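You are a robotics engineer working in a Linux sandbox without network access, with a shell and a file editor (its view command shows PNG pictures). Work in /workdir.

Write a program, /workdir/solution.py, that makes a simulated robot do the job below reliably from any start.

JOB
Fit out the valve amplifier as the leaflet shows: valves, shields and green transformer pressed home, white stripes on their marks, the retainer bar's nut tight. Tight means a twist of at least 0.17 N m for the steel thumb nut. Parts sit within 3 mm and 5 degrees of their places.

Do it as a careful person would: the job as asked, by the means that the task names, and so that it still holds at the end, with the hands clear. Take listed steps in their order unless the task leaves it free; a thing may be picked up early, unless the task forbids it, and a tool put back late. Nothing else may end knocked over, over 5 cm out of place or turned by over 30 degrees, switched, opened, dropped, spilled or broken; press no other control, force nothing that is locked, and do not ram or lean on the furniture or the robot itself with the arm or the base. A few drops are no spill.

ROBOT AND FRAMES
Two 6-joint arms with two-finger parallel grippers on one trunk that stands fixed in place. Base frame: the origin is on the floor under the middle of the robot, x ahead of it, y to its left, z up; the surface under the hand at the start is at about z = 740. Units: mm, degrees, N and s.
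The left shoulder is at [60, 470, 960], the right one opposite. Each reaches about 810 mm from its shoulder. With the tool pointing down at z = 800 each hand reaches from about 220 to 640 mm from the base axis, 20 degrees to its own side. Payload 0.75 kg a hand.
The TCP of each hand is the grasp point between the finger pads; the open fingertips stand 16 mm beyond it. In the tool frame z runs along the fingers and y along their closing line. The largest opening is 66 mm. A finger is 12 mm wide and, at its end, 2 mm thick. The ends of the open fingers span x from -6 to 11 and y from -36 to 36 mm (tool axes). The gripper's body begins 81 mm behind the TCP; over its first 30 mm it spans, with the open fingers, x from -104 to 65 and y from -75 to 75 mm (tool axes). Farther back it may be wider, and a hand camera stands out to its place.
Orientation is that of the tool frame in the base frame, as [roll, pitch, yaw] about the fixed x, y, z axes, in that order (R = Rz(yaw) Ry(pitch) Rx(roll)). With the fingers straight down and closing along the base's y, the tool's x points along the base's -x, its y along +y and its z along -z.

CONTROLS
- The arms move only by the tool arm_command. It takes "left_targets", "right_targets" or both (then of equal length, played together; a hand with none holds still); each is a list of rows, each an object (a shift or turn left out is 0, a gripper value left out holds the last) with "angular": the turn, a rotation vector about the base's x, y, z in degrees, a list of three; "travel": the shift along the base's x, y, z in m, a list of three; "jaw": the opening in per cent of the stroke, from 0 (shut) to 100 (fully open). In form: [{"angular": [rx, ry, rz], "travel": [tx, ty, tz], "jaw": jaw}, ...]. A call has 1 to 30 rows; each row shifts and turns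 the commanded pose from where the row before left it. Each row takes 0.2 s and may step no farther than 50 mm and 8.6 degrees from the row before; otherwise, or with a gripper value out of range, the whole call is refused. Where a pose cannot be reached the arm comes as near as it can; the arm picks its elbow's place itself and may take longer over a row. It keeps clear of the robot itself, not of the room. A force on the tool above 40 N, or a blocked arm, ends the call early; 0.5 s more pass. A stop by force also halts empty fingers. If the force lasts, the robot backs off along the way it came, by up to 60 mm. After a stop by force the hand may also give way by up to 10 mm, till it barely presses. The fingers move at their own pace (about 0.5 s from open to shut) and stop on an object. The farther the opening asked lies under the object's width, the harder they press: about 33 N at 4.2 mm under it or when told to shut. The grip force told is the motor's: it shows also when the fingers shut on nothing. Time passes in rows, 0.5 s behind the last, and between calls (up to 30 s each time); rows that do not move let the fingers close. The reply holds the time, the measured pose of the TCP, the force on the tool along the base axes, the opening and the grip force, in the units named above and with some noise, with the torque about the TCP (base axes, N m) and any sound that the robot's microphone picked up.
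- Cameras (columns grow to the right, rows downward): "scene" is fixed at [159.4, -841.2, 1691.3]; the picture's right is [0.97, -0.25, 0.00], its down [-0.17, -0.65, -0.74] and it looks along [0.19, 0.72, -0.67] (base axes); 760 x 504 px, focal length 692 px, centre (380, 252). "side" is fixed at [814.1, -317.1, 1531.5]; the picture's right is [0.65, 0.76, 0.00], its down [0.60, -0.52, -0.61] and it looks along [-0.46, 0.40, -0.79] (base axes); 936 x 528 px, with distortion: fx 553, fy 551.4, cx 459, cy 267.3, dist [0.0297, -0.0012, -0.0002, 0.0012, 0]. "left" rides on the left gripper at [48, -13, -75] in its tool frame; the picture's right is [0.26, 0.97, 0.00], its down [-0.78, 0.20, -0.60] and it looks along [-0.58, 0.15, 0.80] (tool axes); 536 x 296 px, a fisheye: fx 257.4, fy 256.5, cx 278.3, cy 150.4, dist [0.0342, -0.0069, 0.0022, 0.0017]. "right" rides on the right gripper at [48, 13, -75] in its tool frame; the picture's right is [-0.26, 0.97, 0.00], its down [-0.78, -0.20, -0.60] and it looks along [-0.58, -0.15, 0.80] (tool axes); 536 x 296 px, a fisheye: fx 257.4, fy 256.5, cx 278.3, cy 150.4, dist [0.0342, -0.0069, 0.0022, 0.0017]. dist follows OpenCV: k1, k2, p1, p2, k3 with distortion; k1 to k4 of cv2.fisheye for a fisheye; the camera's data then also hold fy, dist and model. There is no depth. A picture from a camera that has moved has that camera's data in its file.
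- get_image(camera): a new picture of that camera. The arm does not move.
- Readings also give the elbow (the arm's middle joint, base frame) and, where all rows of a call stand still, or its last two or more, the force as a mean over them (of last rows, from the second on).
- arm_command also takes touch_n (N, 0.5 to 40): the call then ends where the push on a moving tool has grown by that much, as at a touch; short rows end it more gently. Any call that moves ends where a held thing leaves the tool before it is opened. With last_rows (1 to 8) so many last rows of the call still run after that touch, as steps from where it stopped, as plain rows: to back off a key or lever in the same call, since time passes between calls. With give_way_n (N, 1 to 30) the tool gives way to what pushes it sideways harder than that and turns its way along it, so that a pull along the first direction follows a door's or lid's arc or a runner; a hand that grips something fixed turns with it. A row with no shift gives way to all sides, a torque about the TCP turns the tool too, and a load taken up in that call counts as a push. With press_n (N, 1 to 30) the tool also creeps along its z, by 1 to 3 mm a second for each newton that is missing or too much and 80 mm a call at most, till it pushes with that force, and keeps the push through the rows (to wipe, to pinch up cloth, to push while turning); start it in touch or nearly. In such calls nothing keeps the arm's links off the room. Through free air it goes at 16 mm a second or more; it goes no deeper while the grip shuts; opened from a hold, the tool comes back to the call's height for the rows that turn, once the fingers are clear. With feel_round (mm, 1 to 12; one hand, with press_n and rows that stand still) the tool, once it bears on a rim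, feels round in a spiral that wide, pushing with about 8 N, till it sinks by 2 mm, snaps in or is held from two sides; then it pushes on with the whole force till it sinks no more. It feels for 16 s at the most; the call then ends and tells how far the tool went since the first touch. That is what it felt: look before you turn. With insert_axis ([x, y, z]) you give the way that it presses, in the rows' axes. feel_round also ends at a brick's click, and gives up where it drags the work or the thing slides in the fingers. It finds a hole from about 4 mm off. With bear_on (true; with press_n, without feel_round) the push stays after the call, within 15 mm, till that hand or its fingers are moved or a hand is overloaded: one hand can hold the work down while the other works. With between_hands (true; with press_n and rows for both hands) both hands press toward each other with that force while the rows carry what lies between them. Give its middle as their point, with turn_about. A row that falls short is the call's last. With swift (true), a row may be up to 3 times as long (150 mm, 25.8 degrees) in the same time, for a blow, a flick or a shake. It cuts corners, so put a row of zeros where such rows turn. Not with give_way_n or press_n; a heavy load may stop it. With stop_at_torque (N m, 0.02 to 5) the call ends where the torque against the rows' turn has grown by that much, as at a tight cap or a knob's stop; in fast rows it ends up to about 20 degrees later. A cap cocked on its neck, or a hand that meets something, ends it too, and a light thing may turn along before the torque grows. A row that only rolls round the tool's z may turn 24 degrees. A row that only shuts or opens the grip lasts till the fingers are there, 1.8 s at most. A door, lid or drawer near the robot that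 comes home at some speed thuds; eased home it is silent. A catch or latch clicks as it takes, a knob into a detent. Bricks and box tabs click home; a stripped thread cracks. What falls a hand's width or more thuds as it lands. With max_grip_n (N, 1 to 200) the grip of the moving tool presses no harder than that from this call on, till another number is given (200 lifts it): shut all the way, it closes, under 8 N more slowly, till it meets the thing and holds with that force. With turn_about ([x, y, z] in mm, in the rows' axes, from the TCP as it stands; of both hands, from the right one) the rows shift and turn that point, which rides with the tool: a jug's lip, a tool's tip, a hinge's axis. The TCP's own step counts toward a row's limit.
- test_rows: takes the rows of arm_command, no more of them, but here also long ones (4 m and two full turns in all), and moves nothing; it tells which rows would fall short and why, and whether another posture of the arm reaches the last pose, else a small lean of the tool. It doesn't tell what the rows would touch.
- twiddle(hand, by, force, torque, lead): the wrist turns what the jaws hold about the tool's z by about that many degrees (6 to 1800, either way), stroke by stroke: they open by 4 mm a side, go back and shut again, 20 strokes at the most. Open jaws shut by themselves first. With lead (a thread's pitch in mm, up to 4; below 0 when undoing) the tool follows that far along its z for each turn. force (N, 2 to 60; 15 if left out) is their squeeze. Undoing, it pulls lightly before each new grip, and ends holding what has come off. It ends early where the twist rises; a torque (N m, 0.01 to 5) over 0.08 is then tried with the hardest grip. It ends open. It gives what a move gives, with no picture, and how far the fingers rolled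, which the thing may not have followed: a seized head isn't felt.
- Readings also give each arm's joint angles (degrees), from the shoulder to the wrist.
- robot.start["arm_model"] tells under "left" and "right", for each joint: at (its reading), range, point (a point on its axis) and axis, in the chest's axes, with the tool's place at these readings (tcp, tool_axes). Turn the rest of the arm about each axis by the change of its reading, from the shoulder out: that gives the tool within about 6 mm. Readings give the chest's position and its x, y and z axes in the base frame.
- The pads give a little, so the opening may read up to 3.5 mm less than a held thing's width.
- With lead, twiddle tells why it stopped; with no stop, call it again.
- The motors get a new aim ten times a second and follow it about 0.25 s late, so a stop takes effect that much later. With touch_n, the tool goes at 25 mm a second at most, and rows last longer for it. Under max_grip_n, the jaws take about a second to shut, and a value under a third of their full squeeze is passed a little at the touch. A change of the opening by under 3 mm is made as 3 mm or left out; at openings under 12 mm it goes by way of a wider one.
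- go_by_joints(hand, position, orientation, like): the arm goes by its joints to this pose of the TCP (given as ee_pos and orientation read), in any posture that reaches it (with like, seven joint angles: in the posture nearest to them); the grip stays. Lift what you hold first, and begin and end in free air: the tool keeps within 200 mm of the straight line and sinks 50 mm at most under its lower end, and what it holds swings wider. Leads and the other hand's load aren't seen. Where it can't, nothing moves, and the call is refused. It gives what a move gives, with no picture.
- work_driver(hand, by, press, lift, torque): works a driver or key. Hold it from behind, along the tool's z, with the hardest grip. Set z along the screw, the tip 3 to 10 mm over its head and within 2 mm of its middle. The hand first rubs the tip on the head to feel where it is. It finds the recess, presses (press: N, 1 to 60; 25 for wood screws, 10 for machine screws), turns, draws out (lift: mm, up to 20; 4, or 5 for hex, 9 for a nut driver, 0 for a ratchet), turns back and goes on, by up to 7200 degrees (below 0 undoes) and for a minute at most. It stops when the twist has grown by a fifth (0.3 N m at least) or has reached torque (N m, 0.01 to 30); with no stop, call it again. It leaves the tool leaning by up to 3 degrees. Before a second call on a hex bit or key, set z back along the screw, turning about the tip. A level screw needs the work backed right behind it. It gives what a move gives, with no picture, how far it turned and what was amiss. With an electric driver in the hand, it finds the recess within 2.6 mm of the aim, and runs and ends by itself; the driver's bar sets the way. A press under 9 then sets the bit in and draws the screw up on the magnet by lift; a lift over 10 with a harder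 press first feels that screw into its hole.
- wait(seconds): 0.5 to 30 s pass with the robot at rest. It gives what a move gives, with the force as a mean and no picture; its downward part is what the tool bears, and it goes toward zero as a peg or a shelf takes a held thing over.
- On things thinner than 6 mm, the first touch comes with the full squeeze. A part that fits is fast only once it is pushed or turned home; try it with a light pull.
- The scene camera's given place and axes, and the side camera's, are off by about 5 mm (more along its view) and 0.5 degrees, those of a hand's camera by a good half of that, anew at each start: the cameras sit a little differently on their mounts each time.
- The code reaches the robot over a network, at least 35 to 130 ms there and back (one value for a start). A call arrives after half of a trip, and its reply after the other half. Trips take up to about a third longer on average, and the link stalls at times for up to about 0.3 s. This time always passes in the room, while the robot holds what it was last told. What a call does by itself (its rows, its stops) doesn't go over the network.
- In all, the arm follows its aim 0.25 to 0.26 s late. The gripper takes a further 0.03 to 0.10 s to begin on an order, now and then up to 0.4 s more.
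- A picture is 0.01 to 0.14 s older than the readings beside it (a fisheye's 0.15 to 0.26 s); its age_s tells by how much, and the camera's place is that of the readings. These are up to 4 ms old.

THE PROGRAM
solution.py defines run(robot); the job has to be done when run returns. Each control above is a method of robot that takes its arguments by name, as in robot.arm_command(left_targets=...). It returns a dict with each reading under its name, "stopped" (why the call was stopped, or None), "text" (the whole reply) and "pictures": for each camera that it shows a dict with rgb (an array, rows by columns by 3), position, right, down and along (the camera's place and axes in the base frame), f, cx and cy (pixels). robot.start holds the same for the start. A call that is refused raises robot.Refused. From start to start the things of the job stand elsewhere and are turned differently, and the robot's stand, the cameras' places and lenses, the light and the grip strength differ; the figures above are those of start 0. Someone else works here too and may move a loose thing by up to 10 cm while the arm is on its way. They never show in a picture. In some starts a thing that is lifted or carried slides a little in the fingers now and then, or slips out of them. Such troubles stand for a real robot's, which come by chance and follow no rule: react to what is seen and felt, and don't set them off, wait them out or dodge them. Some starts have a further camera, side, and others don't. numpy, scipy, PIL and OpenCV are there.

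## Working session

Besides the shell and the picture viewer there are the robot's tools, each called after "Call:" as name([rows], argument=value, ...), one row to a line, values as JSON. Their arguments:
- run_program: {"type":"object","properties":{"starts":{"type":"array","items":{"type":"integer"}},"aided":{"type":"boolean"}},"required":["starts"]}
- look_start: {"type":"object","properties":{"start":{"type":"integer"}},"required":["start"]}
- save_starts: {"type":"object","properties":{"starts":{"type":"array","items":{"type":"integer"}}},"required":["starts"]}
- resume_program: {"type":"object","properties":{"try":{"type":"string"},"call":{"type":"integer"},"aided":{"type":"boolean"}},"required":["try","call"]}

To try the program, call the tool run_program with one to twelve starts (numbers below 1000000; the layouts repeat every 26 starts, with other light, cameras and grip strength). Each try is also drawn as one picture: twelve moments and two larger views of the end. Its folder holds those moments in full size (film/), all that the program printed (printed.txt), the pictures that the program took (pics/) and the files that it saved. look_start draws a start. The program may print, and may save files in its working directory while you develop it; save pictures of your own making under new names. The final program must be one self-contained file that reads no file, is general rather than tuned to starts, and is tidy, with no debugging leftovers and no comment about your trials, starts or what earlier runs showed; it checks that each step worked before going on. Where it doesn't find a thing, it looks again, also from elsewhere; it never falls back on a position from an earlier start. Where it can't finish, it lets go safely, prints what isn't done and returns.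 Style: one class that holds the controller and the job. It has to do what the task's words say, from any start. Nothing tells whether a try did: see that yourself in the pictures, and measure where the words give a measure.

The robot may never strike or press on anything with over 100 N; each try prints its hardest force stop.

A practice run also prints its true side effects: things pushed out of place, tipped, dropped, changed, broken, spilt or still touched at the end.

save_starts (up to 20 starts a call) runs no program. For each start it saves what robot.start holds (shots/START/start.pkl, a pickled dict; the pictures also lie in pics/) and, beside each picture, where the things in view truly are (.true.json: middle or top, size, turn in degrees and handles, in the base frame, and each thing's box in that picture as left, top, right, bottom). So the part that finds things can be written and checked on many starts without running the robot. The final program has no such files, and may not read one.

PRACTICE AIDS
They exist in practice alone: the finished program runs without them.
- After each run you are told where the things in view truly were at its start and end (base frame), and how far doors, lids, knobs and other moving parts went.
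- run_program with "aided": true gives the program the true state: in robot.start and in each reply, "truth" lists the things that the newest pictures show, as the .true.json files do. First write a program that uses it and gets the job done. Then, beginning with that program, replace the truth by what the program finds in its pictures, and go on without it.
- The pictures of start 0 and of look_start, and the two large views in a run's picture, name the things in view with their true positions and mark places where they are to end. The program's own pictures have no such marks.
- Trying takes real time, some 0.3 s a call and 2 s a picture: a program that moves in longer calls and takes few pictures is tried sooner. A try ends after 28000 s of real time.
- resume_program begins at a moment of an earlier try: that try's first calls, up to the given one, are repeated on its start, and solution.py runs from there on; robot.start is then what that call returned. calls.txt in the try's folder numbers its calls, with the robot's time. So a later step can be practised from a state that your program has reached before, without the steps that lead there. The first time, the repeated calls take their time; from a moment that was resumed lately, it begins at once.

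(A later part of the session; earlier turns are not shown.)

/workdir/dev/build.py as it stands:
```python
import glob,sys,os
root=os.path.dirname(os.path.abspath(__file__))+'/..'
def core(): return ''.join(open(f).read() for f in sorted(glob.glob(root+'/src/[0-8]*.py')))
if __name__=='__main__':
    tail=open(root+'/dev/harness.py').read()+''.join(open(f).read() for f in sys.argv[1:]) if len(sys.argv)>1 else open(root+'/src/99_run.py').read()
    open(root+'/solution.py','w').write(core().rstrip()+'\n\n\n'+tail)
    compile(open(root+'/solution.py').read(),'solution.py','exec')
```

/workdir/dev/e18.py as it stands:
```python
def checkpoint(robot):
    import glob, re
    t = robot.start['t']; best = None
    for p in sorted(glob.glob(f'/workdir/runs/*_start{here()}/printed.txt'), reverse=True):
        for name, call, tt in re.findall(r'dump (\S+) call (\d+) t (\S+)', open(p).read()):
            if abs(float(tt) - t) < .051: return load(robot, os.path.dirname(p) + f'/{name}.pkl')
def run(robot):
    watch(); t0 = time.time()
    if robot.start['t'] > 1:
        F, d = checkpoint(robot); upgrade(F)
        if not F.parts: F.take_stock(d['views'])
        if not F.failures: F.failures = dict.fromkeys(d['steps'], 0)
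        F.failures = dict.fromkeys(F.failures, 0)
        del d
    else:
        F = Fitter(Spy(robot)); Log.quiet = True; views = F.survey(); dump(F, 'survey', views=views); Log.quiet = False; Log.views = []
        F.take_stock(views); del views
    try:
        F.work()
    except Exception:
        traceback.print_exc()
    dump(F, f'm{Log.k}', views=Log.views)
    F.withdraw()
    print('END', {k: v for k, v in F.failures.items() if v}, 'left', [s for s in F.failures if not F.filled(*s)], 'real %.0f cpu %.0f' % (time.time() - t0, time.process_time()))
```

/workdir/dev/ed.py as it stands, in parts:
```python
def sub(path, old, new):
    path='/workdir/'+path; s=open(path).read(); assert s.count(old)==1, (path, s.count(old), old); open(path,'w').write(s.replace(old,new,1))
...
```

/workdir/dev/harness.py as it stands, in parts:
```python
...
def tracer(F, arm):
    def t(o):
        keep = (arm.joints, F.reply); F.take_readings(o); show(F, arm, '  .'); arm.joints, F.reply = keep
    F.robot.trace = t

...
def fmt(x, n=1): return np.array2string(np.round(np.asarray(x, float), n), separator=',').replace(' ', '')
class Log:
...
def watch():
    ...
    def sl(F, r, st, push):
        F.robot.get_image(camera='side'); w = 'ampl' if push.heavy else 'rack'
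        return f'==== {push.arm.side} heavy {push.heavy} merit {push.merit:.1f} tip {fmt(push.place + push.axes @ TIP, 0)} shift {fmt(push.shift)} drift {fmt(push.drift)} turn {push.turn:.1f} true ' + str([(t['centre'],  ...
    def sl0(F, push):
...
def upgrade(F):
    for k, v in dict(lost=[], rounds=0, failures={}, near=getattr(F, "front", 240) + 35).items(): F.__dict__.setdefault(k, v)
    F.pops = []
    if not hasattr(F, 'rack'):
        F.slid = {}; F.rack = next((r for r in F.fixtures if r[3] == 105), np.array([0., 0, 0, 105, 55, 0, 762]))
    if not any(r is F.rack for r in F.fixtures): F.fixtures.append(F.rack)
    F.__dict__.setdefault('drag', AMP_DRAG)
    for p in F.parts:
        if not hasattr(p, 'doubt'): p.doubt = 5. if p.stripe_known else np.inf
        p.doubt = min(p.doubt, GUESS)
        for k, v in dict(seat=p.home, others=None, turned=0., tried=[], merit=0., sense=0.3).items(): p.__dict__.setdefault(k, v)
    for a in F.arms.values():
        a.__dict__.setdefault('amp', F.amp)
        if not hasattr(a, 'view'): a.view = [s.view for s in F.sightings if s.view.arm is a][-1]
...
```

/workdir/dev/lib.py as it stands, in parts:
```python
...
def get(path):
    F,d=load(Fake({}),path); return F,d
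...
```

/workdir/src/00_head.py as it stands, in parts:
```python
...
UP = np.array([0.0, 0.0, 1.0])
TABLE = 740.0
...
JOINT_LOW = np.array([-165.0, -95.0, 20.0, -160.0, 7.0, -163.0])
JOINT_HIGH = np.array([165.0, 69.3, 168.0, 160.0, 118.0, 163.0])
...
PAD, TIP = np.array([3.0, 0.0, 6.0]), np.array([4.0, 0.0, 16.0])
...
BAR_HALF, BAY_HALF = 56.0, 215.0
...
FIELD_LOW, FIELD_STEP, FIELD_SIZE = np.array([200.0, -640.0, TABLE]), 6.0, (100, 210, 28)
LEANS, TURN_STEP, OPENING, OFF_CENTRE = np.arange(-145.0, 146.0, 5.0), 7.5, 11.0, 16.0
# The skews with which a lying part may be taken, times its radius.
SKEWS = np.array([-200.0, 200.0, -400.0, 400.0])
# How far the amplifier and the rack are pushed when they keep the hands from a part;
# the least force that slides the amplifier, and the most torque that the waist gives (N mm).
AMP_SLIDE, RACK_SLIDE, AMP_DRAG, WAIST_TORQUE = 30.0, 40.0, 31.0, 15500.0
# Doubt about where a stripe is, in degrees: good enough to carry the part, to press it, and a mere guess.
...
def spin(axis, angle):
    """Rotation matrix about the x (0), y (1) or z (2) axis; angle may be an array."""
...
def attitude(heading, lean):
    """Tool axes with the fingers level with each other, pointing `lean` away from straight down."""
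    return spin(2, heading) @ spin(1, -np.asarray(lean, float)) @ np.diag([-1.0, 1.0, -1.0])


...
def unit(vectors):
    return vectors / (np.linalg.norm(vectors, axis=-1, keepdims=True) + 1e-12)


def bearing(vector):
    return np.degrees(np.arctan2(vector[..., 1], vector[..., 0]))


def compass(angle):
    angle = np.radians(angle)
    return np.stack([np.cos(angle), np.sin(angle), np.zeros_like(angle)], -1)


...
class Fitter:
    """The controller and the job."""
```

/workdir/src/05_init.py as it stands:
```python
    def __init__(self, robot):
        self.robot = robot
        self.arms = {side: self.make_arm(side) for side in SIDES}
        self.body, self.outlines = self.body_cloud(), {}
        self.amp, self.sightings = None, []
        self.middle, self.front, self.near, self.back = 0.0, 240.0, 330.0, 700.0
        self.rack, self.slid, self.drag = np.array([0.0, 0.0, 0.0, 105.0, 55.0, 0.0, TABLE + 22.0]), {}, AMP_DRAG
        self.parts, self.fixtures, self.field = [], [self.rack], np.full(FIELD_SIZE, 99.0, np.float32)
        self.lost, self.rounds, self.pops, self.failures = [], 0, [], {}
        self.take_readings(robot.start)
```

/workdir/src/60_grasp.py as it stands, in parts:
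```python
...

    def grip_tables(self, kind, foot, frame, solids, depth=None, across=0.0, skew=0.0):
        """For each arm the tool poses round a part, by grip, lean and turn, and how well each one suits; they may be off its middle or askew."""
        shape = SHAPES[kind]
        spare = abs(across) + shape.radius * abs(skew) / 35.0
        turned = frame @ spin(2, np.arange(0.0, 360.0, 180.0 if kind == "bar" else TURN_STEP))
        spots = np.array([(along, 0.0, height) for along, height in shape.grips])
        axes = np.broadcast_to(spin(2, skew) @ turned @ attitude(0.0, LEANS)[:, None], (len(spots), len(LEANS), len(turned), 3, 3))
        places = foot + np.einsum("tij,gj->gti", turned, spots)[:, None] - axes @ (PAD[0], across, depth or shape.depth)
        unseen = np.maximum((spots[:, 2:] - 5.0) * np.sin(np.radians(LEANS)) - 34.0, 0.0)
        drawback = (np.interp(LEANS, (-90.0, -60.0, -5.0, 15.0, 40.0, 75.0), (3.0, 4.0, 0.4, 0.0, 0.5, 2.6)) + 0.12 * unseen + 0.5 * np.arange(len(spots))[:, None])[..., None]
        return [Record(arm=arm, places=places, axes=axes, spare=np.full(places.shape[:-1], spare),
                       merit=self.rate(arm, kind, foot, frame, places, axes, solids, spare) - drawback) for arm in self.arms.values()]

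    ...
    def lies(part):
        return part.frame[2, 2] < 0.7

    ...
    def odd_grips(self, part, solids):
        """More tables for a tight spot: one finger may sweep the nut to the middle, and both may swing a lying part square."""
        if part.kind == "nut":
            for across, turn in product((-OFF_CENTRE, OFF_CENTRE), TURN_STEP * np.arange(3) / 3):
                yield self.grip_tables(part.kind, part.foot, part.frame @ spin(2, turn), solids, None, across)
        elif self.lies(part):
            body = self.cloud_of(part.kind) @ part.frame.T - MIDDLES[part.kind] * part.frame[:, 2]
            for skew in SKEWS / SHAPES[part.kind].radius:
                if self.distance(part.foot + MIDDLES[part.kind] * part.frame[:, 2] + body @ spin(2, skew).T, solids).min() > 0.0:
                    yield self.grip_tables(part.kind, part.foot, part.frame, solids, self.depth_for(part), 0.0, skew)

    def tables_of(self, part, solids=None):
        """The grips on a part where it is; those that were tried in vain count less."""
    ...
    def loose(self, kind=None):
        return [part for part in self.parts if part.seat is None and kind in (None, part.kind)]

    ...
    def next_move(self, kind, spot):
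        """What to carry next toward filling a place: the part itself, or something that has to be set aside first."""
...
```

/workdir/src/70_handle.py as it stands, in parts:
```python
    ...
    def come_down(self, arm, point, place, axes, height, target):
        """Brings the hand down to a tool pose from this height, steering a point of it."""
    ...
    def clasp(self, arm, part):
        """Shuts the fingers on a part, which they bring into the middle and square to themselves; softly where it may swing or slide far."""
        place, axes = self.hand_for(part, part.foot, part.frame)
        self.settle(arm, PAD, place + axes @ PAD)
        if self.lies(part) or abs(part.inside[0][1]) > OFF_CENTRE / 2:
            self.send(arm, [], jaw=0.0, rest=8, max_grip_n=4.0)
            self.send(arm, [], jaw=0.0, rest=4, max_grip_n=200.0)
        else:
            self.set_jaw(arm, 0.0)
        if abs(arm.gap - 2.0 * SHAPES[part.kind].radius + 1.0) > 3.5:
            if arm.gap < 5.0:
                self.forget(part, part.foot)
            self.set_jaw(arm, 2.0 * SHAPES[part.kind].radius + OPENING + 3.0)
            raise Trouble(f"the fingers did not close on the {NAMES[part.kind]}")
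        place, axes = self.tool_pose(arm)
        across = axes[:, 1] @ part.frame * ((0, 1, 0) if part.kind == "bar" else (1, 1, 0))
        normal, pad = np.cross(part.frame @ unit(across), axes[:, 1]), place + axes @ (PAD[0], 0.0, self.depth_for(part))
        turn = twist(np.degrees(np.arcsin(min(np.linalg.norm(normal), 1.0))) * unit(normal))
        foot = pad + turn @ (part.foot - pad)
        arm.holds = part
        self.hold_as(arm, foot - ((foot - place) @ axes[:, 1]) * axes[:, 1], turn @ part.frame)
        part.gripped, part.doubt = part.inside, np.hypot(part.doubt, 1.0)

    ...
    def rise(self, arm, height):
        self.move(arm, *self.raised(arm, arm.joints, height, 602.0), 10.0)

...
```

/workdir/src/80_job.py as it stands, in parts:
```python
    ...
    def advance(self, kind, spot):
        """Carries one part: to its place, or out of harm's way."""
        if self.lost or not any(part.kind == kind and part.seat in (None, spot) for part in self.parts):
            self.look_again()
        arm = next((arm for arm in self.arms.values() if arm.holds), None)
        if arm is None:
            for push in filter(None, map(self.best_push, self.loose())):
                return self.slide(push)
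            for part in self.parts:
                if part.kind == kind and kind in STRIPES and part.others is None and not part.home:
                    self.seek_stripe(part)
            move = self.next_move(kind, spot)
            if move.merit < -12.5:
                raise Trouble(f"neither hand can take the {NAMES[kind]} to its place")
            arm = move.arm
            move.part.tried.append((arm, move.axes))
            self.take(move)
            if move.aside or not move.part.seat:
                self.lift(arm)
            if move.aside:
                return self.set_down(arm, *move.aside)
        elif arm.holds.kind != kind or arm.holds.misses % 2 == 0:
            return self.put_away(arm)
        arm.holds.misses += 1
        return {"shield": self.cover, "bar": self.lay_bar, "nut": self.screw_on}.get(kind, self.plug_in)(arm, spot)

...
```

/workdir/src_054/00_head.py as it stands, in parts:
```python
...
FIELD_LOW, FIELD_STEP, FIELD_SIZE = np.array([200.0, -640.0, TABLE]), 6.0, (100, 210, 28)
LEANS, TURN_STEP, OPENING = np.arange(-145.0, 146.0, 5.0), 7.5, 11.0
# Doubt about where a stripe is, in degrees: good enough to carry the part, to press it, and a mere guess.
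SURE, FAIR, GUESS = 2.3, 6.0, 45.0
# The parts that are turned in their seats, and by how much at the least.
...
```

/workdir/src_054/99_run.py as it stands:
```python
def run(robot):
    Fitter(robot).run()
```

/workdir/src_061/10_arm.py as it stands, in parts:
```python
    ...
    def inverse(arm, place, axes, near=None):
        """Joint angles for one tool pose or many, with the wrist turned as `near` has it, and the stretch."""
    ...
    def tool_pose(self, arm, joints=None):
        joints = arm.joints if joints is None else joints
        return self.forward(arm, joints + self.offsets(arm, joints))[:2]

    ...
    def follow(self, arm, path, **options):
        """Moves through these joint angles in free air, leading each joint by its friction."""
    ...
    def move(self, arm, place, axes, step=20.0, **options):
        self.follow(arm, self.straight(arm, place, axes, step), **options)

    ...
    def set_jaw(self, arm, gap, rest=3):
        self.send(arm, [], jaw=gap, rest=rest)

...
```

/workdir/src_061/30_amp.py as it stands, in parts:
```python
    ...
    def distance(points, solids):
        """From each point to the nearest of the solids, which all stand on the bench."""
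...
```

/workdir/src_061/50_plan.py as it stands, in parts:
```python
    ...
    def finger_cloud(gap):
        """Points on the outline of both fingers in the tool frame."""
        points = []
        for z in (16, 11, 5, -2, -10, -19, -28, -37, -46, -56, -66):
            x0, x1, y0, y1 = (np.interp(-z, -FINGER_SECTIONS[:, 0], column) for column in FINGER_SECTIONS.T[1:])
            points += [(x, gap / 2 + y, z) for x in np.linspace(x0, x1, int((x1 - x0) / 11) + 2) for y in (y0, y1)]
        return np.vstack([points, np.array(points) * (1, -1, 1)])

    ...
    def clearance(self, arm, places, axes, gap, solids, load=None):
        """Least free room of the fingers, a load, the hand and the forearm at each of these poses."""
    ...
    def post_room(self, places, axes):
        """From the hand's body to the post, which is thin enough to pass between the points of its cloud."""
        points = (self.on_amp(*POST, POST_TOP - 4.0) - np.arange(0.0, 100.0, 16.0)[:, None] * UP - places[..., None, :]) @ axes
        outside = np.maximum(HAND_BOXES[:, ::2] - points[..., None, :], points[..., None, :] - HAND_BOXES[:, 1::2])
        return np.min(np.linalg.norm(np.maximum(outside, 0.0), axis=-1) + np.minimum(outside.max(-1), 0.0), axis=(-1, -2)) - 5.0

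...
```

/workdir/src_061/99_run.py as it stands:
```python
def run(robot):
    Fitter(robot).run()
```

```bash
cd /workdir; cat > src/65_slide.py <<'E'

    # ---------------------------------------------------------------- sliding the rack out of the way

    def push_pose(self, arm, spot, way, others):
        """The best pose from which the shut fingertips can push a spot on the rack's side this way."""
        turn, lean, gap = (one.ravel() for one in np.meshgrid(np.arange(-30.0, 31.0, 15.0), np.arange(10.0, 56.0, 5.0), np.arange(8.0, 33.0, 6.0)))
        axes = attitude(bearing(spot - arm.shoulder) + turn, lean)
        places = spot - gap[:, None] * way - axes @ TIP
        ends = places + (SLIDE + 0.5 * gap[:, None]) * way
        joints, stretch = self.inverse(arm, np.stack([places, ends]), axes)
        room = np.minimum(self.clearance(arm, places, axes, 0.0, self.solids()), self.clearance(arm, ends, axes, 0.0, others))
        merit = np.minimum(room, 6.0) - 0.1 * np.maximum(stretch.max(0) - 560.0, 0.0) - 0.05 * gap - 0.02 * np.abs(turn)
        merit[np.any((stretch > 590.0) | np.any((joints < JOINT_LOW) | (joints > JOINT_HIGH), axis=-1), axis=0)] = -99.0
        best = merit.argmax()
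        fingers = places[best] + self.finger_cloud(0.0) @ axes[best].T + np.arange(45.0)[:, None, None] * way
        run_up = np.argmax(self.distance(fingers, [self.rack]).min(1) < 1.0)
        return Record(arm=arm, merit=merit[best], place=places[best], axes=axes[best], shift=(SLIDE + run_up) * way)

    def pushes(self):
        """Pushes on the rack's sides that keep it in the bay and clear of the rest, with how they shift and turn it."""
        frame, half, middle = spin(2, self.rack[2]), np.append(self.rack[3:5], 0.0), np.append(self.rack[:2], TABLE + 8.0)
        solids, gyration = self.solids(), 0.7 * half @ half
        others = solids[self.distance(np.insert(solids[:, :2], 2, TABLE, axis=1), [self.rack]) > 0.0]
        rim = np.vstack([np.linspace((1, -1, 0), (1, 1, 0), 15) @ spin(2, side) for side in (0.0, 90.0, 180.0, 270.0)]) * half @ frame.T
        for arm, side, along in product(self.arms.values(), (0.0, 90.0, 180.0, 270.0), np.linspace(-0.4, 0.4, 5)):
            lever, way = frame @ (half * (spin(2, side) @ (1.0, along, 0.0))), -frame @ compass(side)
            square = np.cross(UP, lever)
            drift = SLIDE * (way - square * (square @ way) / (gyration + lever @ lever))
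            turn = np.degrees(square @ drift / gyration)
            outline = middle + drift + rim @ spin(2, turn).T
            if np.abs(outline[:, 1] - self.middle).max() < BAY_HALF + 35.0 and outline[:, 0].min() > self.front and self.room(outline, others).min() > 0.0:
                yield Record(change=np.append(drift[:2], turn), **vars(self.push_pose(arm, middle + lever, way, others)))

    def best_push(self, part):
        """For a part that the rack keeps the hands from: the push that frees it best, if one does."""
        def ease():
            return max(table.merit.max() for table in self.tables_of(part, self.solids(*self.loose())))

        now, rack = ease(), self.rack.copy()
        pushes = [push for push in self.pushes() if push.merit > 0.0] if now < -6.0 and not self.pushed else []
        for push in pushes:
            self.rack[:3] += push.change
            push.merit = min(ease(), 4.0) + 0.3 * push.merit
            self.rack[:] = rack
        return max((push for push in pushes if push.merit > max(now + 5.0, -6.0)), key=lambda push: push.merit, default=None)

    def slide(self, push):
        """Pushes the rack a little way with the shut fingertips; a new look at the bench has to follow."""
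        arm = push.arm
        self.set_jaw(arm, 0.0)
        self.come_down(arm, TIP, push.place, push.axes, TABLE + 65.0, "the rack")
        self.pushed = True
        self.rack[:3] += push.change
        self.lost.append(np.append(self.rack[:2], TABLE))
        self.move(arm, push.place + push.shift, push.axes, 4.0, rest=2)
        self.move(arm, self.tool_pose(arm)[0] - 8.0 * unit(push.shift), push.axes, 6.0, rest=1)
        self.rise(arm, TABLE + 80.0)
E
cd dev; export PYTHONPATH=$PYTHONPATH:.; python3 - <<'E'
from ed import *
sub('src/05_init.py',"self.rack, self.slid, self.drag = np.array([0.0, 0.0, 0.0, 105.0, 55.0, 0.0, TABLE + 22.0]), {}, AMP_DRAG","self.rack, self.pushed = np.array([0.0, 0.0, 0.0, 105.0, 55.0, 0.0, TABLE + 22.0]), False")
sub('src/00_head.py',"""# How far the amplifier and the rack are pushed when they keep the hands from a part;
# the least force that slides the amplifier, and the most torque that the waist gives (N mm).
AMP_SLIDE, RACK_SLIDE, AMP_DRAG, WAIST_TORQUE = 30.0, 40.0, 31.0, 15500.0""","""# How far the rack is pushed when it keeps the hands from a part.
SLIDE = 40.0""")
sub('src/00_head.py',"LEANS, TURN_STEP, OPENING, OFF_CENTRE = np.arange(-145.0, 146.0, 5.0), 7.5, 11.0, 16.0","LEANS, TURN_STEP, OPENING = np.arange(-145.0, 146.0, 5.0), 7.5, 11.0\n# How far off its middle a standing part may be taken.\nOFF_CENTRE = {\"nut\": 16.0, \"large\": 11.0}")
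sub('src/80_job.py',"""            for push in filter(None, map(self.best_push, self.loose())):
                return self.slide(push)
""","")
sub('src/80_job.py',"""            if move.merit < -12.5:""","""            push = self.best_push(move.part) if move.merit < -6.0 and not move.part.seat else None
            if push:
                return self.slide(push)
            if move.merit < -12.5:""")
sub('src/60_grasp.py','''one finger may sweep the nut to the middle, and both may swing a lying part square."""
        if part.kind == "nut":
            for across, turn in product((-OFF_CENTRE, OFF_CENTRE), TURN_STEP * np.arange(3) / 3):
                yield self.grip_tables(part.kind, part.foot, part.frame @ spin(2, turn), solids, None, across)''','''one finger may sweep a standing part to the middle, and both may swing a lying one square."""
        if part.kind in OFF_CENTRE and not self.lies(part):
            for sign, turn, tilt in product((-1.0, 1.0), TURN_STEP * np.arange(3) / 3, (0.0, 2.5)):
                yield self.grip_tables(part.kind, part.foot, part.frame @ spin(2, turn), solids, None, sign * OFF_CENTRE[part.kind], 0.0, tilt)''')
sub('src/60_grasp.py',"across=0.0, skew=0.0):","across=0.0, skew=0.0, tilt=0.0):")
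sub('src/60_grasp.py',"attitude(0.0, LEANS)[:, None]","attitude(0.0, LEANS + tilt)[:, None]")
sub('src/70_handle.py',"abs(part.inside[0][1]) > OFF_CENTRE / 2","abs(part.inside[0][1]) > 8.0")
sub('dev/harness.py',"F.slid = {}; F.rack","F.rack")
sub('dev/harness.py',"F.__dict__.setdefault('drag', AMP_DRAG)","F.__dict__.setdefault('pushed', False)")
sub('dev/harness.py',"""w = 'ampl' if push.heavy else 'rack'
        return f'==== {push.arm.side} heavy {push.heavy} merit {push.merit:.1f} tip {fmt(push.place + push.axes @ TIP, 0)} shift {fmt(push.shift)} drift {fmt(push.drift)} turn {push.turn:.1f} true '""","""w = 'rack'
        return f'==== {push.arm.side} merit {push.merit:.1f} tip {fmt(push.place + push.axes @ TIP, 0)} shift {fmt(push.shift)} change {fmt(push.change)} true '""")
E
grep -n "OFF_CENTRE\|class Record" -A1 ../src/*.py | cut -c1-170; cat > t62.py <<'E'
from lib import *
def pp(F,p):
    print('  push',p.arm.side,'merit %.1f'%p.merit,'tip',fmt(p.place+p.axes@TIP),'lean %.0f head %.0f'%(np.degrees(np.arccos(-p.axes[2,2])),bearing(p.axes[:,2])),'shift',fmt(p.shift),'change',fmt(p.change))
watch()
for m,step in (('m0',('large',(74.,41.))),('m8',('small',(-26.,-41.))),('m8',('large',(0.,41.)))):
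    F,d=get(f'/workdir/runs/064_start32/{m}.pkl'); upgrade(F); t=time.time()
    mv=F.next_move(*step); print(time.time()-t, mv.spare, F.inverse(mv.arm,mv.place,mv.axes)[1], F.post_room(mv.place,mv.axes))
    p=F.best_push(mv.part); print(time.time()-t)
    if p: pp(F,p)
E
python3 t62.py
```

```text
../src/00_head.py:71:OFF_CENTRE = {"nut": 16.0, "large": 11.0}
../src/00_head.py-72-# The skews with which a lying part may be taken, times its radius.
--
../src/60_grasp.py:62:        if part.kind in OFF_CENTRE and not self.lies(part):
../src/60_grasp.py-63-            for sign, turn, tilt in product((-1.0, 1.0), TURN_STEP * np.arange(3) / 3, (0.0, 2.5)):
../src/60_grasp.py:64:                yield self.grip_tables(part.kind, part.foot, part.frame @ spin(2, turn), solids, None, sign * OFF_CENTRE[part.kind], 0.0, tilt)
../src/60_grasp.py-65-        elif self.lies(part):
  #67 next_move(0) ==== large (74.0, 41.0): large at [648.,58.,740.] left merit -1.5 lean 40 head -19 h 74 aside [408.,25.,740.] t 81
18.957632780075073 11.0 597.5544482972444 8.358222765469677
19.51266360282898
  #311 next_move(0) ==== small (-26.0, -41.0): small at [584.,-8.,752.] right merit -18.8 lean 120 head -11 h 25 aside [408.,-117.,750.] t 621
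28.91476321220398 0.0 587.3763581098074 80.33404253131555
30.872424364089966
  push right merit -3.1 tip [539.4,19.7,748.] lean 35 head 44 shift [-7.8,-51.4,0.] change [-6.,-39.6,-0.]
  #311 next_move(0) ==== large (0.0, 41.0): large at [646.,59.,740.] left merit -11.9 lean 50 head -44 h 44 aside [388.,-75.,740.] t 621
9.600281000137329 11.0 565.4540062519278 -9.236348250941845
20.770297050476074
```

```bash
cd /workdir/dev; export PYTHONPATH=$PYTHONPATH:.; cat > e19.py <<'E'
Log.most = 1
def trace_in(name, arm_of):
    inner = getattr(Fitter, name)
    def traced(F, *a, **k):
        tracer(F, arm_of(*a))
        try: return inner(F, *a, **k)
        finally: F.robot.trace = None
    setattr(Fitter, name, traced)
trace_in('slide', lambda push: push.arm)
trace_in('take', lambda move: move.arm)
trace_in('lift', lambda arm: arm)
E
python3 build.py e18.py e19.py
```

```text
(no output)
```

Call:
resume_program(try="064_start32", call=67, aided=true)

```text
start 32: the program ran to its end; ended at 156 s after 34 calls; force stops 0; side effects: none; picture: runs/067_start32/film.png
truly, at the start (base frame, mm): valve amplifier middle [526.0, 155.0, 822.0], turned -85.0 degrees; retainer bar middle [341.0, -123.0, 756.0], turned -88.0 degrees; large valve middle [647.0, 65.0, 787.0], turned 175.0 degrees; large valve middle [313.0, 41.0, 787.0], turned -3.0 degrees; small valve middle [611.0, -5.0, 750.0], turned 80.0 degrees; small valve middle [406.0, -135.0, 750.0], turned 92.0 degrees; small valve middle [394.0, -23.0, 751.0], turned 39.0 degrees; green transformer middle [449.0, -80.0, 781.0], turned -73.0 degrees; valve shield middle [368.0, 260.0, 773.0], turned 15.0 degrees; valve shield middle [349.0, 184.0, 773.0], turned 149.0 degrees; valve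 shield middle [403.0, 75.0, 773.0], turned 41.0 degrees; steel thumb nut middle [362.0, 26.0, 747.0], turned 74.0 degrees; orange block middle [460.0, 313.0, 765.0], turned -94.0 degrees; teal block middle [460.0, 387.0, 777.0], turned -98.0 degrees; short cream block middle [380.0, 313.0, 752.0], turned -90.0 degrees; tall brown block middle [540.0, 387.0, 790.0], turned -97.0 degrees
truly, at the end (base frame, mm): valve amplifier middle [526.0, 155.0, 822.0], turned -85.0 degrees; retainer bar middle [341.0, -123.0, 756.0], turned -88.0 degrees; large valve middle [413.0, 33.0, 787.0], turned 111.0 degrees; large valve middle [313.0, 41.0, 787.0], turned -3.0 degrees; small valve middle [611.0, -5.0, 750.0], turned 80.0 degrees; small valve middle [406.0, -135.0, 750.0], turned 92.0 degrees; small valve middle [394.0, -23.0, 751.0], turned 39.0 degrees; green transformer middle [449.0, -80.0, 781.0], turned -73.0 degrees; valve shield middle [368.0, 260.0, 773.0], turned 15.0 degrees; valve shield middle [349.0, 184.0, 773.0], turned 149.0 degrees; valve shield middle [403.0, 75.0, 773.0], turned 41.0 degrees; steel thumb nut middle [362.0, 26.0, 747.0], turned 74.0 degrees; teal block middle [460.0, 387.0, 777.0], turned -98.0 degrees; short cream block middle [380.0, 313.0, 752.0], turned -90.0 degrees; orange block middle [460.0, 313.0, 765.0], turned -94.0 degrees; open mixer middle [525.0, -490.0, 770.0], turned -90.0 degrees
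0.   -5.2] tq -4.5 -0.6 Tz 0.05 Tt -0.03 gap 65.9 0.0  
  .        #78 t121.4 pad [642.82  50.14 819.96] lean 39.7 roll 0.7 head -19.1 F [-22.5  18.7   3.7] tq 2.5 -0.5 Tz 0.10 Tt -0.05 gap 65.9 0.1  
  .        #79 t122.5 pad [645.23  46.22 820.91] lean 41.0 roll 0.0 head -19.0 F [-6.3  5.9  3.5] tq 2.0 0.4 Tz 0.07 Tt -0.03 gap 65.9 0.0  
  .        #80 t123.7 pad [644.35  46.83 819.49] lean 40.5 roll -0.3 head -19.0 F [-11.6   8.4   2.8] tq 2.2 0.5 Tz -0.06 Tt 0.01 gap 65.9 0.0  
  .        #81 t124.8 pad [644.15  47.88 815.6 ] lean 40.0 roll 0.6 head -19.3 F [ 5.3 -3.7  3.1] tq 1.4 0.9 Tz 0.05 Tt -0.02 gap 65.9 0.1  
  #82 confirm(0) v2 score 1.03 moved [-0.7,0.,1.2] z 741.1 tilt [-0.5,0.1]
  #82 read_stripe(0) doubt 45.0 dir -4.0 true (85.0, 0)
  .        #83 t125.9 pad [642.72  47.09 815.2 ] lean 39.9 roll 0.7 head -19.3 F [ 7.5 -5.4  2.5] tq 1.3 1.1 Tz 0.00 Tt -0.03 gap 65.9 0.1  
  .        #84 t130.2 pad [640.78  48.05 809.81] lean 39.2 roll 0.8 head -19.1 F [-2.3  1.   1.2] tq 0.5 -0.0 Tz 0.09 Tt 0.01 gap 33.5 3.9  
  .        #85 t131.6 pad [641.74  47.82 809.57] lean 39.6 roll 0.9 head -19.1 F [ 9.2 -7.1  2.3] tq 0.9 0.9 Tz 0.11 Tt -0.06 gap 32.4 28.8  
  .        #86 t133.1 pad [640.74  49.35 835.73] lean 38.7 roll 1.3 head -19.1 F [-2.7  3.5 -7.9] tq -4.3 -2.2 Tz -0.07 Tt 0.01 gap 32.4 28.8  
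  #87 inspect(1) v3 share 0.42/0.47 change [0.,-0.1,0.5,2.4,-0.] gap 32.4
  #89 inspect(1) v4 share 0.38/0.38 change [-0.2,-0.2,-0.3,1.8,0.1] gap 32.4
  #93 touch_down(3) [1.,0.4,12.8]
  #96 advance(29) state vaam:822/-85
Traceback (most recent call last):
  File "solution.py", line 2591, in run
    F.work()
    ~~~~~~^^
  File "solution.py", line 2268, in work
    self.advance(*step)
    ~~~~~~~~~~~~^^^^^^^
  File "solution.py", line 2473, in g
    n = getattr(self.robot, 'n', 0); st = before(self, *a, **k) if before else None
                                          ~~~~~~^^^^^^^^^^^^^^^
  File "solution.py", line 2531, in pre
    if sum(F.failures.values()) > Log.cap or Log.k >= Log.most: raise RuntimeError('cap')
                                                                ^^^^^^^^^^^^^^^^^^^^^^^^^
RuntimeError: cap
dump m1 call 96 t 146.7
END {} left [('large', (74.0, 41.0)), ('green', (80.0, -41.0)), ('small', (26.0, -41.0)), ('small', (-78.0, -41.0)), ('small', (-26.0, -41.0)), ('large', (0.0, 41.0)), ('shield', (26.0, -41.0)), ('shield', (-78.0, -41.0)), ('shield', (-26.0, -41.0)), ('bar', (37.0, 41.0)), ('nut', (37.0, 41.0))] real 102 cpu 17
```

```bash
cd /workdir; grep -v "^  File\|^    " runs/067_start32/printed.txt | cut -c1-150 | head -50
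```

```text
dump m0 call 67 t 81.0
  #67 lookout(0) large right score 0.98
  #69 confirm(0) v0 score 0.86 moved [-2.6,-1.3,0.1] z 739.7 tilt [-0.1,-0.3]
  #69 read_stripe(0) doubt 1.6 dir -93.3 true (-93.0, 0)
  #69 lookout(0) large right score -8.08
  #69 next_move(0) ==== large (74.0, 41.0): large at [648.,58.,740.] left merit -1.5 lean 40 head -19 h 74 aside [408.,25.,740.] t 87
  .        #70 t103.5 pad [ 373.31  430.01 1075.88] lean 12.9 roll 2.8 head -0.6 F [1.8 0.2 0.3] tq -0.5 0.0 Tz -0.03 Tt 0.03 gap 65.9 0.1  
  .        #71 t105.7 pad [ 373.31  430.01 1075.98] lean 12.9 roll 2.8 head -0.6 F [ 2.4  0.1 -0.4] tq -0.9 -0.2 Tz -0.02 Tt 0.03 gap 65.9 0.0  
  .        #72 t110.2 pad [ 373.21  430.01 1076.08] lean 12.9 roll 2.8 head -0.6 F [ 0.5 -0.1  0.8] tq 0.1 0.2 Tz -0.02 Tt 0.02 gap 65.9 0.0  
  .        #73 t114.4 pad [591.62  87.44 877.59] lean 28.3 roll 0.2 head -19.3 F [ 5.5 -3.7  5.1] tq 1.9 1.5 Tz 0.00 Tt 0.01 gap 65.9 0.1  
  #74 confirm(0) v1 score 1.08 moved [0.2,-0.1,0.3] z 740.0 tilt [-0.2,-0.1]
  .        #75 t117.3 pad [646.09  48.35 856.74] lean 39.7 roll 0.5 head -18.9 F [-7.6  6.5  2.9] tq 2.0 0.6 Tz 0.00 Tt 0.00 gap 65.9 0.0  
  .        #76 t118.3 pad [643.86  47.65 852.81] lean 39.3 roll 0.6 head -18.8 F [12.4 -9.6 -5.2] tq -3.9 -1.4 Tz -0.06 Tt -0.04 gap 65.9 0.0  
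  .        #77 t119.8 pad [643.22  50.82 833.85] lean 39.8 roll 0.4 head -19.1 F [ 25.  -20.   -5.2] tq -4.5 -0.6 Tz 0.05 Tt -0.03 gap 65.9 0.0  
  .        #78 t121.4 pad [642.82  50.14 819.96] lean 39.7 roll 0.7 head -19.1 F [-22.5  18.7   3.7] tq 2.5 -0.5 Tz 0.10 Tt -0.05 gap 65.9 0.1  
  .        #79 t122.5 pad [645.23  46.22 820.91] lean 41.0 roll 0.0 head -19.0 F [-6.3  5.9  3.5] tq 2.0 0.4 Tz 0.07 Tt -0.03 gap 65.9 0.0  
  .        #80 t123.7 pad [644.35  46.83 819.49] lean 40.5 roll -0.3 head -19.0 F [-11.6   8.4   2.8] tq 2.2 0.5 Tz -0.06 Tt 0.01 gap 65.9 0.0  
  .        #81 t124.8 pad [644.15  47.88 815.6 ] lean 40.0 roll 0.6 head -19.3 F [ 5.3 -3.7  3.1] tq 1.4 0.9 Tz 0.05 Tt -0.02 gap 65.9 0.1  
  #82 confirm(0) v2 score 1.03 moved [-0.7,0.,1.2] z 741.1 tilt [-0.5,0.1]
  #82 read_stripe(0) doubt 45.0 dir -4.0 true (85.0, 0)
  .        #83 t125.9 pad [642.72  47.09 815.2 ] lean 39.9 roll 0.7 head -19.3 F [ 7.5 -5.4  2.5] tq 1.3 1.1 Tz 0.00 Tt -0.03 gap 65.9 0.1  
  .        #84 t130.2 pad [640.78  48.05 809.81] lean 39.2 roll 0.8 head -19.1 F [-2.3  1.   1.2] tq 0.5 -0.0 Tz 0.09 Tt 0.01 gap 33.5 3.9  
  .        #85 t131.6 pad [641.74  47.82 809.57] lean 39.6 roll 0.9 head -19.1 F [ 9.2 -7.1  2.3] tq 0.9 0.9 Tz 0.11 Tt -0.06 gap 32.4 28.8  
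  .        #86 t133.1 pad [640.74  49.35 835.73] lean 38.7 roll 1.3 head -19.1 F [-2.7  3.5 -7.9] tq -4.3 -2.2 Tz -0.07 Tt 0.01 gap 32.4 28.8  
  #87 inspect(1) v3 share 0.42/0.47 change [0.,-0.1,0.5,2.4,-0.] gap 32.4
  #89 inspect(1) v4 share 0.38/0.38 change [-0.2,-0.2,-0.3,1.8,0.1] gap 32.4
  #93 touch_down(3) [1.,0.4,12.8]
  #96 advance(29) state vaam:822/-85
Traceback (most recent call last):
RuntimeError: cap
dump m1 call 96 t 146.7
END {} left [('large', (74.0, 41.0)), ('green', (80.0, -41.0)), ('small', (26.0, -41.0)), ('small', (-78.0, -41.0)), ('small', (-26.0, -41.0)), ('larg
```

```bash
cd /workdir/dev; export PYTHONPATH=$PYTHONPATH:.; cat > e19.py <<'E'
def trace_in(name, arm_of):
    inner = getattr(Fitter, name)
    def traced(F, *a, **k):
        arm = arm_of(*a)
        if arm: tracer(F, arm)
        try: return inner(F, *a, **k)
        finally: F.robot.trace = None
    setattr(Fitter, name, traced)
trace_in('slide', lambda push: push.arm)
trace_in('take', lambda move: move.spare > 0 and move.arm)
_adv = Fitter.advance
def adv(F, kind, spot):
    if kind == 'shield': raise RuntimeError('valves done')
    return _adv(F, kind, spot)
Fitter.advance = adv
Log.cap = 3
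E
python3 build.py e18.py e19.py
```

```text
(no output)
```

Call:
resume_program(try="067_start32", call=96, aided=true)

```text
start 32: the program ran to its end; ended at 1030 s after 492 calls; force stops 0; side effects: none; picture: runs/068_start32/film.png
truly, at the start (base frame, mm): valve amplifier middle [526.0, 155.0, 822.0], turned -85.0 degrees; retainer bar middle [341.0, -123.0, 756.0], turned -88.0 degrees; large valve middle [647.0, 65.0, 787.0], turned 175.0 degrees; large valve middle [313.0, 41.0, 787.0], turned -3.0 degrees; small valve middle [611.0, -5.0, 750.0], turned 80.0 degrees; small valve middle [406.0, -135.0, 750.0], turned 92.0 degrees; small valve middle [394.0, -23.0, 751.0], turned 39.0 degrees; green transformer middle [449.0, -80.0, 781.0], turned -73.0 degrees; valve shield middle [368.0, 260.0, 773.0], turned 15.0 degrees; valve shield middle [349.0, 184.0, 773.0], turned 149.0 degrees; valve shield middle [403.0, 75.0, 773.0], turned 41.0 degrees; steel thumb nut middle [362.0, 26.0, 747.0], turned 74.0 degrees; orange block middle [460.0, 313.0, 765.0], turned -94.0 degrees; teal block middle [460.0, 387.0, 777.0], turned -98.0 degrees; short cream block middle [380.0, 313.0, 752.0], turned -90.0 degrees; tall brown block middle [540.0, 387.0, 790.0], turned -97.0 degrees
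truly, at the end (base frame, mm): valve amplifier middle [526.0, 155.0, 822.0], turned -85.0 degrees; retainer bar middle [341.0, -123.0, 756.0], turned -88.0 degrees; large valve middle [566.0, 158.0, 840.0], turned -84.0 degrees; large valve middle [573.0, 85.0, 840.0], turned -87.0 degrees; small valve middle [482.0, 177.0, 824.0], turned 54.0 degrees; small valve middle [487.0, 125.0, 824.0], turned 39.0 degrees; small valve middle [477.0, 229.0, 824.0], turned -66.0 degrees; green transformer middle [492.0, 71.0, 823.0], turned -83.0 degrees; valve shield middle [368.0, 260.0, 773.0], turned 15.0 degrees; valve shield middle [349.0, 184.0, 773.0], turned 149.0 degrees; valve shield middle [403.0, 75.0, 773.0], turned 41.0 degrees; steel thumb nut middle [362.0, 26.0, 747.0], turned 74.0 degrees; teal block middle [460.0, 387.0, 777.0], turned -98.0 degrees; short cream block middle [380.0, 387.0, 752.0], turned -97.0 degrees; tall brown block middle [540.0, 387.0, 790.0], turned -97.0 degrees; short cream block middle [380.0, 313.0, 752.0], turned -90.0 degrees
rge left score 0.88
  #532 confirm(0) v0 score 1.04 moved [-1.9,0.1,1.3] z 740.0 tilt [0.3,0.]
  #532 read_stripe(0) doubt 1.5 dir 19.7 true (21.0, 0)
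  #532 next_move(0) ==== large (0.0, 41.0): large at [412.,28.,740.] left merit 7.7 lean 20 head -115 h 74 aside None t 949
  #535 confirm(0) v1 score 1.16 moved [0.2,0.1,-0.] z 740.0 tilt [0.5,0.3]
  #540 settle(1) MISS [-1.4,-0.6,-0.2]
  #541 confirm(0) v2 score 1.08 moved [-0.,0.2,0.5] z 740.5 tilt [0.3,0.5]
  #541 read_stripe(0) doubt 1.5 dir 19.7 true (21.0, 0)
  #544 settle(3) MISS [-0.5,1.7,-1.8]
  #547 inspect(1) v3 share 0.66/0.68 change [0.3,0.9,1.1,0.2,-0.1] gap 31.6
  #549 inspect(1) v4 share 0.64/0.65 change [0.5,0.6,0.8,0.1,-0.3] gap 31.6
  #549 sight_again(0) fit 0.65 share 0.75 n 87 off [-0.,0.2,0.] [0.3,0.4,0.] | true-est (tool x,y,z) [2.4,-0.8,0.6] tilt 1 est [-0.1,-0.5]
  #551 inspect(1) v5 share 0.70/0.72 change [0.5,0.1,1.,0.6,-0.3] gap 31.6
  #551 sight_again(0) fit 0.72 share 0.73 n 143 off [0.2,-0.1,-0.2] [-0.1,0.3,0.1] | true-est (tool x,y,z) [1.9,0.5,-0.5] tilt 1 est [0.5,-0.3]
  #555 aim_over(3) [0.4,-0.6,3.4]
  #557 touch_down(2) [-1.,0.5,-0.4]
  #560 touch_down(3) [0.6,0.,2.3]
  #560 land(8) True [-0.7,-0.1,-8.2]
  #561 swivel(1) 42.0 turn -71.2 off [-0.4,0.7,0.2] Tz -0.01
  #571 regrip(10) -80 gap 31.3
  #572 swivel(1) 71.2 turn -0.4 off [-0.6,-0.4,0.1] Tz -0.08
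  #574 touch_down(2) [-0.5,-0.4,1.9]
   HEARD 578 ['heard: snap']
  #578 press(4) True [-1.6,0.4,-1.] turn 0.1 from -0.1
  #581 lookout(0) large left score 1.01
  #583 sight_again(0) fit 0.72 share 0.65 n 132 off [-0.9,0.2,0.7] [0.4,-0.2,-0.2]
  #583 read_stripe(0) doubt 0.9 dir -174.6 true (-174.0, 0)
  #583 stripe_miss(2) 1.0 fit 0.75 true 1.0
  #583 advance(54) state vaam:822/-85 lava:840/-84 lava:840/-87 smva:824 smva:824 smva:824 grtr:823/-83
dump m10 call 583 t 1021.9
Traceback (most recent call last):
  File "solution.py", line 2591, in run
    F.work()
    ~~~~~~^^
  File "solution.py", line 2268, in work
    self.advance(*step)
    ~~~~~~~~~~~~^^^^^^^
  File "solution.py", line 2474, in g
    try: r = f(self, *a, **k)
             ~^^^^^^^^^^^^^^^
  File "solution.py", line 2609, in adv
    if kind == 'shield': raise RuntimeError('valves done')
                         ^^^^^^^^^^^^^^^^^^^^^^^^^^^^^^^^^
RuntimeError: valves done
dump m11 call 583 t 1021.9
END {} left [('shield', (26.0, -41.0)), ('shield', (-78.0, -41.0)), ('shield', (-26.0, -41.0)), ('bar', (37.0, 41.0)), ('nut', (37.0, 41.0))] real 1210 cpu 215
```

```bash
cd /workdir; grep "====\|raised\|STOPPED\|END\|HEARD.*\(pop\|thud\)\|SLIP\|stripe_miss\|state\|^  \.\|find_rack\|look_again\|dump" runs/068_start32/printed.txt | grep -v "torque grew" | cut -c1-170
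```

```text
dump m0 call 96 t 146.7
  #105 next_move(0) ==== large (74.0, 41.0): large at [311.,37.,740.] left merit 6.6 lean 40 head 4 h 74 aside None t 170
  #121 inspect(1) v6 share 0.43/0.61 change [0.1,0.,-0.6,0.7,-0.1] gap 31.3 SLIP [-0.7,0.5,-1.5]
  #152 stripe_miss(2) -1.9 fit 0.70 true -2.0
  #152 advance(56) state vaam:822/-85 lava:840/-87
dump m1 call 152 t 250.9
  #156 next_move(0) ==== green (80.0, -41.0): green at [447.,-83.,752.] right merit 9.7 lean 40 head 76 h 54 aside None t 261
  #217 stripe_miss(2) 0.1 fit 0.94 true 2.0
  #217 advance(65) state vaam:822/-85 lava:840/-87 grtr:823/-83
dump m2 call 217 t 337.5
  #217 next_move(0) ==== small (26.0, -41.0): small at [379.,-140.,749.] right merit 3.8 lean 60 head 1 h 29 aside [388.,-85.,740.] t 338
  #241 advance(24) state vaam:822/-85 lava:840/-87 grtr:823/-83
dump m3 call 241 t 403.8
  #241 next_move(0) ==== small (26.0, -41.0): small at [389.,-84.,741.] left merit 9.7 lean 35 head -18 h 35 aside None t 404
  #258 inspect(1) v2 share 0.56/0.71 change [0.,-0.6,-0.4,1.6,-0.] gap 19.4 SLIP [-1.6,-0.,-2.5]
  #281 advance(40) state vaam:822/-85 lava:840/-87 smva:824 grtr:823/-83
dump m4 call 281 t 488.1
  #281 next_move(0) ==== small (-78.0, -41.0): small at [377.,-6.,751.] right merit 2.7 lean 65 head -52 h 29 aside [408.,-145.,740.] t 488
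  #301 inspect(1) v3 share 0.45/0.65 change [-0.1,0.5,0.4,1.6,-0.] gap 19.4 SLIP [2.7,2.,-0.6]
  #310 advance(29) state vaam:822/-85 lava:840/-87 smva:824 grtr:823/-83
dump m5 call 310 t 559.4
  #310 next_move(0) ==== small (-78.0, -41.0): small at [408.,-144.,739.] left merit 9.5 lean 45 head -78 h 43 aside None t 559
  #326 inspect(1) v2 share 0.60/0.73 change [-0.1,0.1,-0.7,0.8,0.] gap 19.4 SLIP [-2.,0.7,-2.]
  #349 advance(39) state vaam:822/-85 lava:840/-87 smva:824 smva:824 grtr:823/-83
dump m6 call 349 t 640.0
  #349 next_move(0) ==== small (-26.0, -41.0): small at [583.,-8.,753.] right merit -17.9 lean 120 head -11 h 25 aside [408.,-117.,750.] t 640
  .        #351 t671.5 pad [ 365.55 -431.04 1079.36] lean 10.6 roll -0.0 head 0.2 F [3.9 2.2 4.4] tq -0.5 0.8 Tz -0.01 Tt -0.01 gap 0.0 25.7  
  .        #352 t672.8 pad [ 365.45 -431.04 1079.27] lean 10.6 roll -0.0 head 0.1 F [4.6 1.1 3.5] tq -0.9 0.6 Tz -0.04 Tt 0.02 gap 0.0 26.2  
  .        #353 t674.9 pad [ 365.45 -431.14 1079.26] lean 10.6 roll -0.0 head 0.1 F [4.5 1.7 2.7] tq -1.1 0.4 Tz -0.04 Tt 0.02 gap 0.0 25.7  
  .        #354 t679.1 pad [557.5   12.13 805.34] lean 40.3 roll 0.0 head 57.8 F [-19.1 -16.3   4.1] tq 2.1 -1.8 Tz 0.17 Tt -0.00 gap 0.0 26.3  
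  .        #355 t680.6 pad [558.98  14.31 795.37] lean 41.0 roll -0.3 head 57.8 F [-9.1 -8.1  4.1] tq 1.9 -0.5 Tz 0.12 Tt 0.06 gap 0.0 26.3  
  .        #356 t681.8 pad [558.78  13.13 793.99] lean 40.6 roll -0.2 head 57.6 F [-15.5 -11.8   4.3] tq 2.7 -0.5 Tz -0.11 Tt 0.01 gap 0.0 25.4  
  .        #357 t682.9 pad [557.43  11.69 790.99] lean 39.9 roll 0.1 head 57.7 F [-20.5 -15.7   4.2] tq 2.6 -1.3 Tz -0.14 Tt 0.02 gap 0.0 26.0  
  .        #358 t684.5 pad [557.68  11.93 776.13] lean 40.2 roll 0.0 head 57.8 F [-7.3 -7.3  4.4] tq 2.2 -0.1 Tz 0.00 Tt 0.02 gap 0.0 25.9  
  .        #359 t686.0 pad [557.72  13.67 764.99] lean 40.3 roll -0.2 head 57.4 F [-16.8 -13.7   5.5] tq 2.2 -1.3 Tz 0.09 Tt -0.04 gap 0.0 26.0  
  .        #360 t687.4 pad [557.69  13.99 763.85] lean 40.7 roll 0.1 head 57.8 F [4.7 4.6 4.5] tq 2.4 1.7 Tz 0.19 Tt -0.08 gap 0.0 25.5  
  .        #361 t688.5 pad [556.55  12.59 761.46] lean 40.2 roll 0.2 head 57.8 F [3.5 4.  2.6] tq 1.9 1.6 Tz -0.10 Tt 0.01 gap 0.0 26.6  
  .        #362 t689.7 pad [556.87  11.11 758.81] lean 39.8 roll 0.1 head 57.4 F [-16.6 -15.2   5.3] tq 2.1 -1.4 Tz 0.03 Tt 0.05 gap 0.0 25.1  
  .        #363 t692.8 pad [550.27 -28.12 758.98] lean 40.7 roll -0.0 head 57.9 F [17.1 14.1 -7.1] tq -3.2 1.4 Tz 0.18 Tt -0.04 gap 0.0 25.5  
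  .        #364 t694.0 pad [552.23 -23.62 757.83] lean 39.5 roll -0.4 head 57.5 F [-17.3 -14.    6.2] tq 2.8 -1.5 Tz -0.13 Tt 0.02 gap 0.0 26.2  
  .        #365 t695.7 pad [549.75 -23.94 807.13] lean 39.0 roll -0.0 head 57.5 F [-3.1 -1.  -9.1] tq -4.6 -2.6 Tz -0.10 Tt 0.00 gap 0.0 25.9  
  #366 slide(17) ==== right merit -2.2 tip [560.,17.,748.] shift [-6.6,-43.5,0.] change [-9.2,-37.7,-3.6] true [([519.0, -90.0, 751.0], -103.0)]
  #366 advance(17) state vaam:822/-85 lava:840/-87 smva:824 smva:824 grtr:823/-83
dump m7 call 366 t 695.7
  #438 find_rack(0) [517.6,-96.1,166.6] true []
  #438 look_again(72) bar[340.,-128.,750.]1.06 large[413.,28.,739.]0.95 shield[403.,71.,739.]1.18 shield[351.,180.,739.]1.23 shield[370.,256.,739.]1.11 small[585.,-7.,751
  #438 next_move(0) ==== small (-26.0, -41.0): small at [585.,-7.,751.] right merit -5.1 lean 136 head 28 h 24 aside [308.,66.,750.] t 778
  .        #439 t808.6 pad [ 367.31 -430.33 1075.6 ] lean 10.3 roll -0.1 head -0.3 F [7.9 2.4 4.5] tq -1.8 0.8 Tz -0.01 Tt 0.00 gap 62.1 0.0  
  .        #440 t813.0 pad [596.79 -21.02 786.71] lean 42.3 roll -0.2 head 28.1 F [-18.  -17.1   5. ] tq 2.1 -1.8 Tz -0.11 Tt -0.03 gap 62.1 0.1  
  .        #442 t815.9 pad [604.43 -12.78 788.89] lean 41.7 roll 0.3 head 37.3 F [-20.4 -16.8   6.1] tq 2.8 -1.3 Tz 0.00 Tt -0.04 gap 62.1 0.1  
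  .        #443 t816.9 pad [606.47 -14.04 790.21] lean 42.0 roll 0.2 head 37.0 F [ 3.8  3.3 -5.1] tq -3.1 -1.2 Tz -0.01 Tt 0.05 gap 62.1 0.1  
  .        #444 t818.4 pad [605.65 -14.03 779.76] lean 42.1 roll 0.7 head 37.2 F [6.9 5.1 4.9] tq 2.6 1.8 Tz -0.04 Tt 0.03 gap 62.1 0.0  
  .        #445 t820.0 pad [606.18 -15.29 767.34] lean 42.2 roll 0.2 head 37.0 F [-22.4 -19.    5.5] tq 2.5 -1.3 Tz 0.03 Tt 0.02 gap 62.1 0.0  
  .        #446 t821.3 pad [604.84 -13.74 758.37] lean 41.7 roll 0.6 head 37.4 F [-22.1 -18.4   5.6] tq 2.2 -1.5 Tz 0.04 Tt -0.06 gap 62.1 0.0  
  .        #447 t822.3 pad [605.61 -15.16 756.57] lean 41.6 roll 0.4 head 37.4 F [-18.8 -14.7   5.8] tq 2.4 -1.0 Tz 0.02 Tt -0.05 gap 62.1 0.0  
  .        #449 t823.4 pad [607.94 -14.1  757.27] lean 42.4 roll 0.6 head 37.2 F [-7.3 -5.5  5. ] tq 2.0 -0.1 Tz 0.08 Tt -0.14 gap 62.1 0.2  
  .        #450 t824.3 pad [607.95 -14.32 754.99] lean 42.4 roll 0.3 head 37.3 F [-19.7 -16.7   8.9] tq 3.5 -0.9 Tz 0.01 Tt -0.04 gap 62.1 0.1  
  .        #451 t829.2 pad [607.7  -13.15 753.16] lean 42.6 roll 0.6 head 37.3 F [-5.7 -5.5  5.8] tq 2.5 0.3 Tz -0.02 Tt 0.02 gap 20.8 2.8  
  .        #452 t830.6 pad [607.73 -12.84 753.18] lean 42.7 roll 0.5 head 37.2 F [1.1 0.7 4.6] tq 2.4 1.1 Tz -0.02 Tt 0.04 gap 19.4 30.4  
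  #456 inspect(1) v35 share 0.44/0.58 change [-0.6,0.2,1.7,1.1,0.] gap 19.4 SLIP [-3.,1.,5.4]
  #465 advance(99) state vaam:822/-85 lava:840/-87 smva:824 smva:824 grtr:823/-83
dump m8 call 465 t 847.6
  #465 next_move(0) ==== small (-26.0, -41.0): small at [309.,66.,753.] left merit 6.1 lean 75 head 45 h 28 aside None t 848
  #529 advance(64) state vaam:822/-85 lava:840/-87 smva:824 smva:824 smva:824 grtr:823/-83
dump m9 call 529 t 936.7
  #532 next_move(0) ==== large (0.0, 41.0): large at [412.,28.,740.] left merit 7.7 lean 20 head -115 h 74 aside None t 949
  #583 stripe_miss(2) 1.0 fit 0.75 true 1.0
  #583 advance(54) state vaam:822/-85 lava:840/-84 lava:840/-87 smva:824 smva:824 smva:824 grtr:823/-83
dump m10 call 583 t 1021.9
dump m11 call 583 t 1021.9
END {} left [('shield', (26.0, -41.0)), ('shield', (-78.0, -41.0)), ('shield', (-26.0, -41.0)), ('bar', (37.0, 41.0)), ('nut', (37.0, 41.0))] real 1210 cpu 215
```

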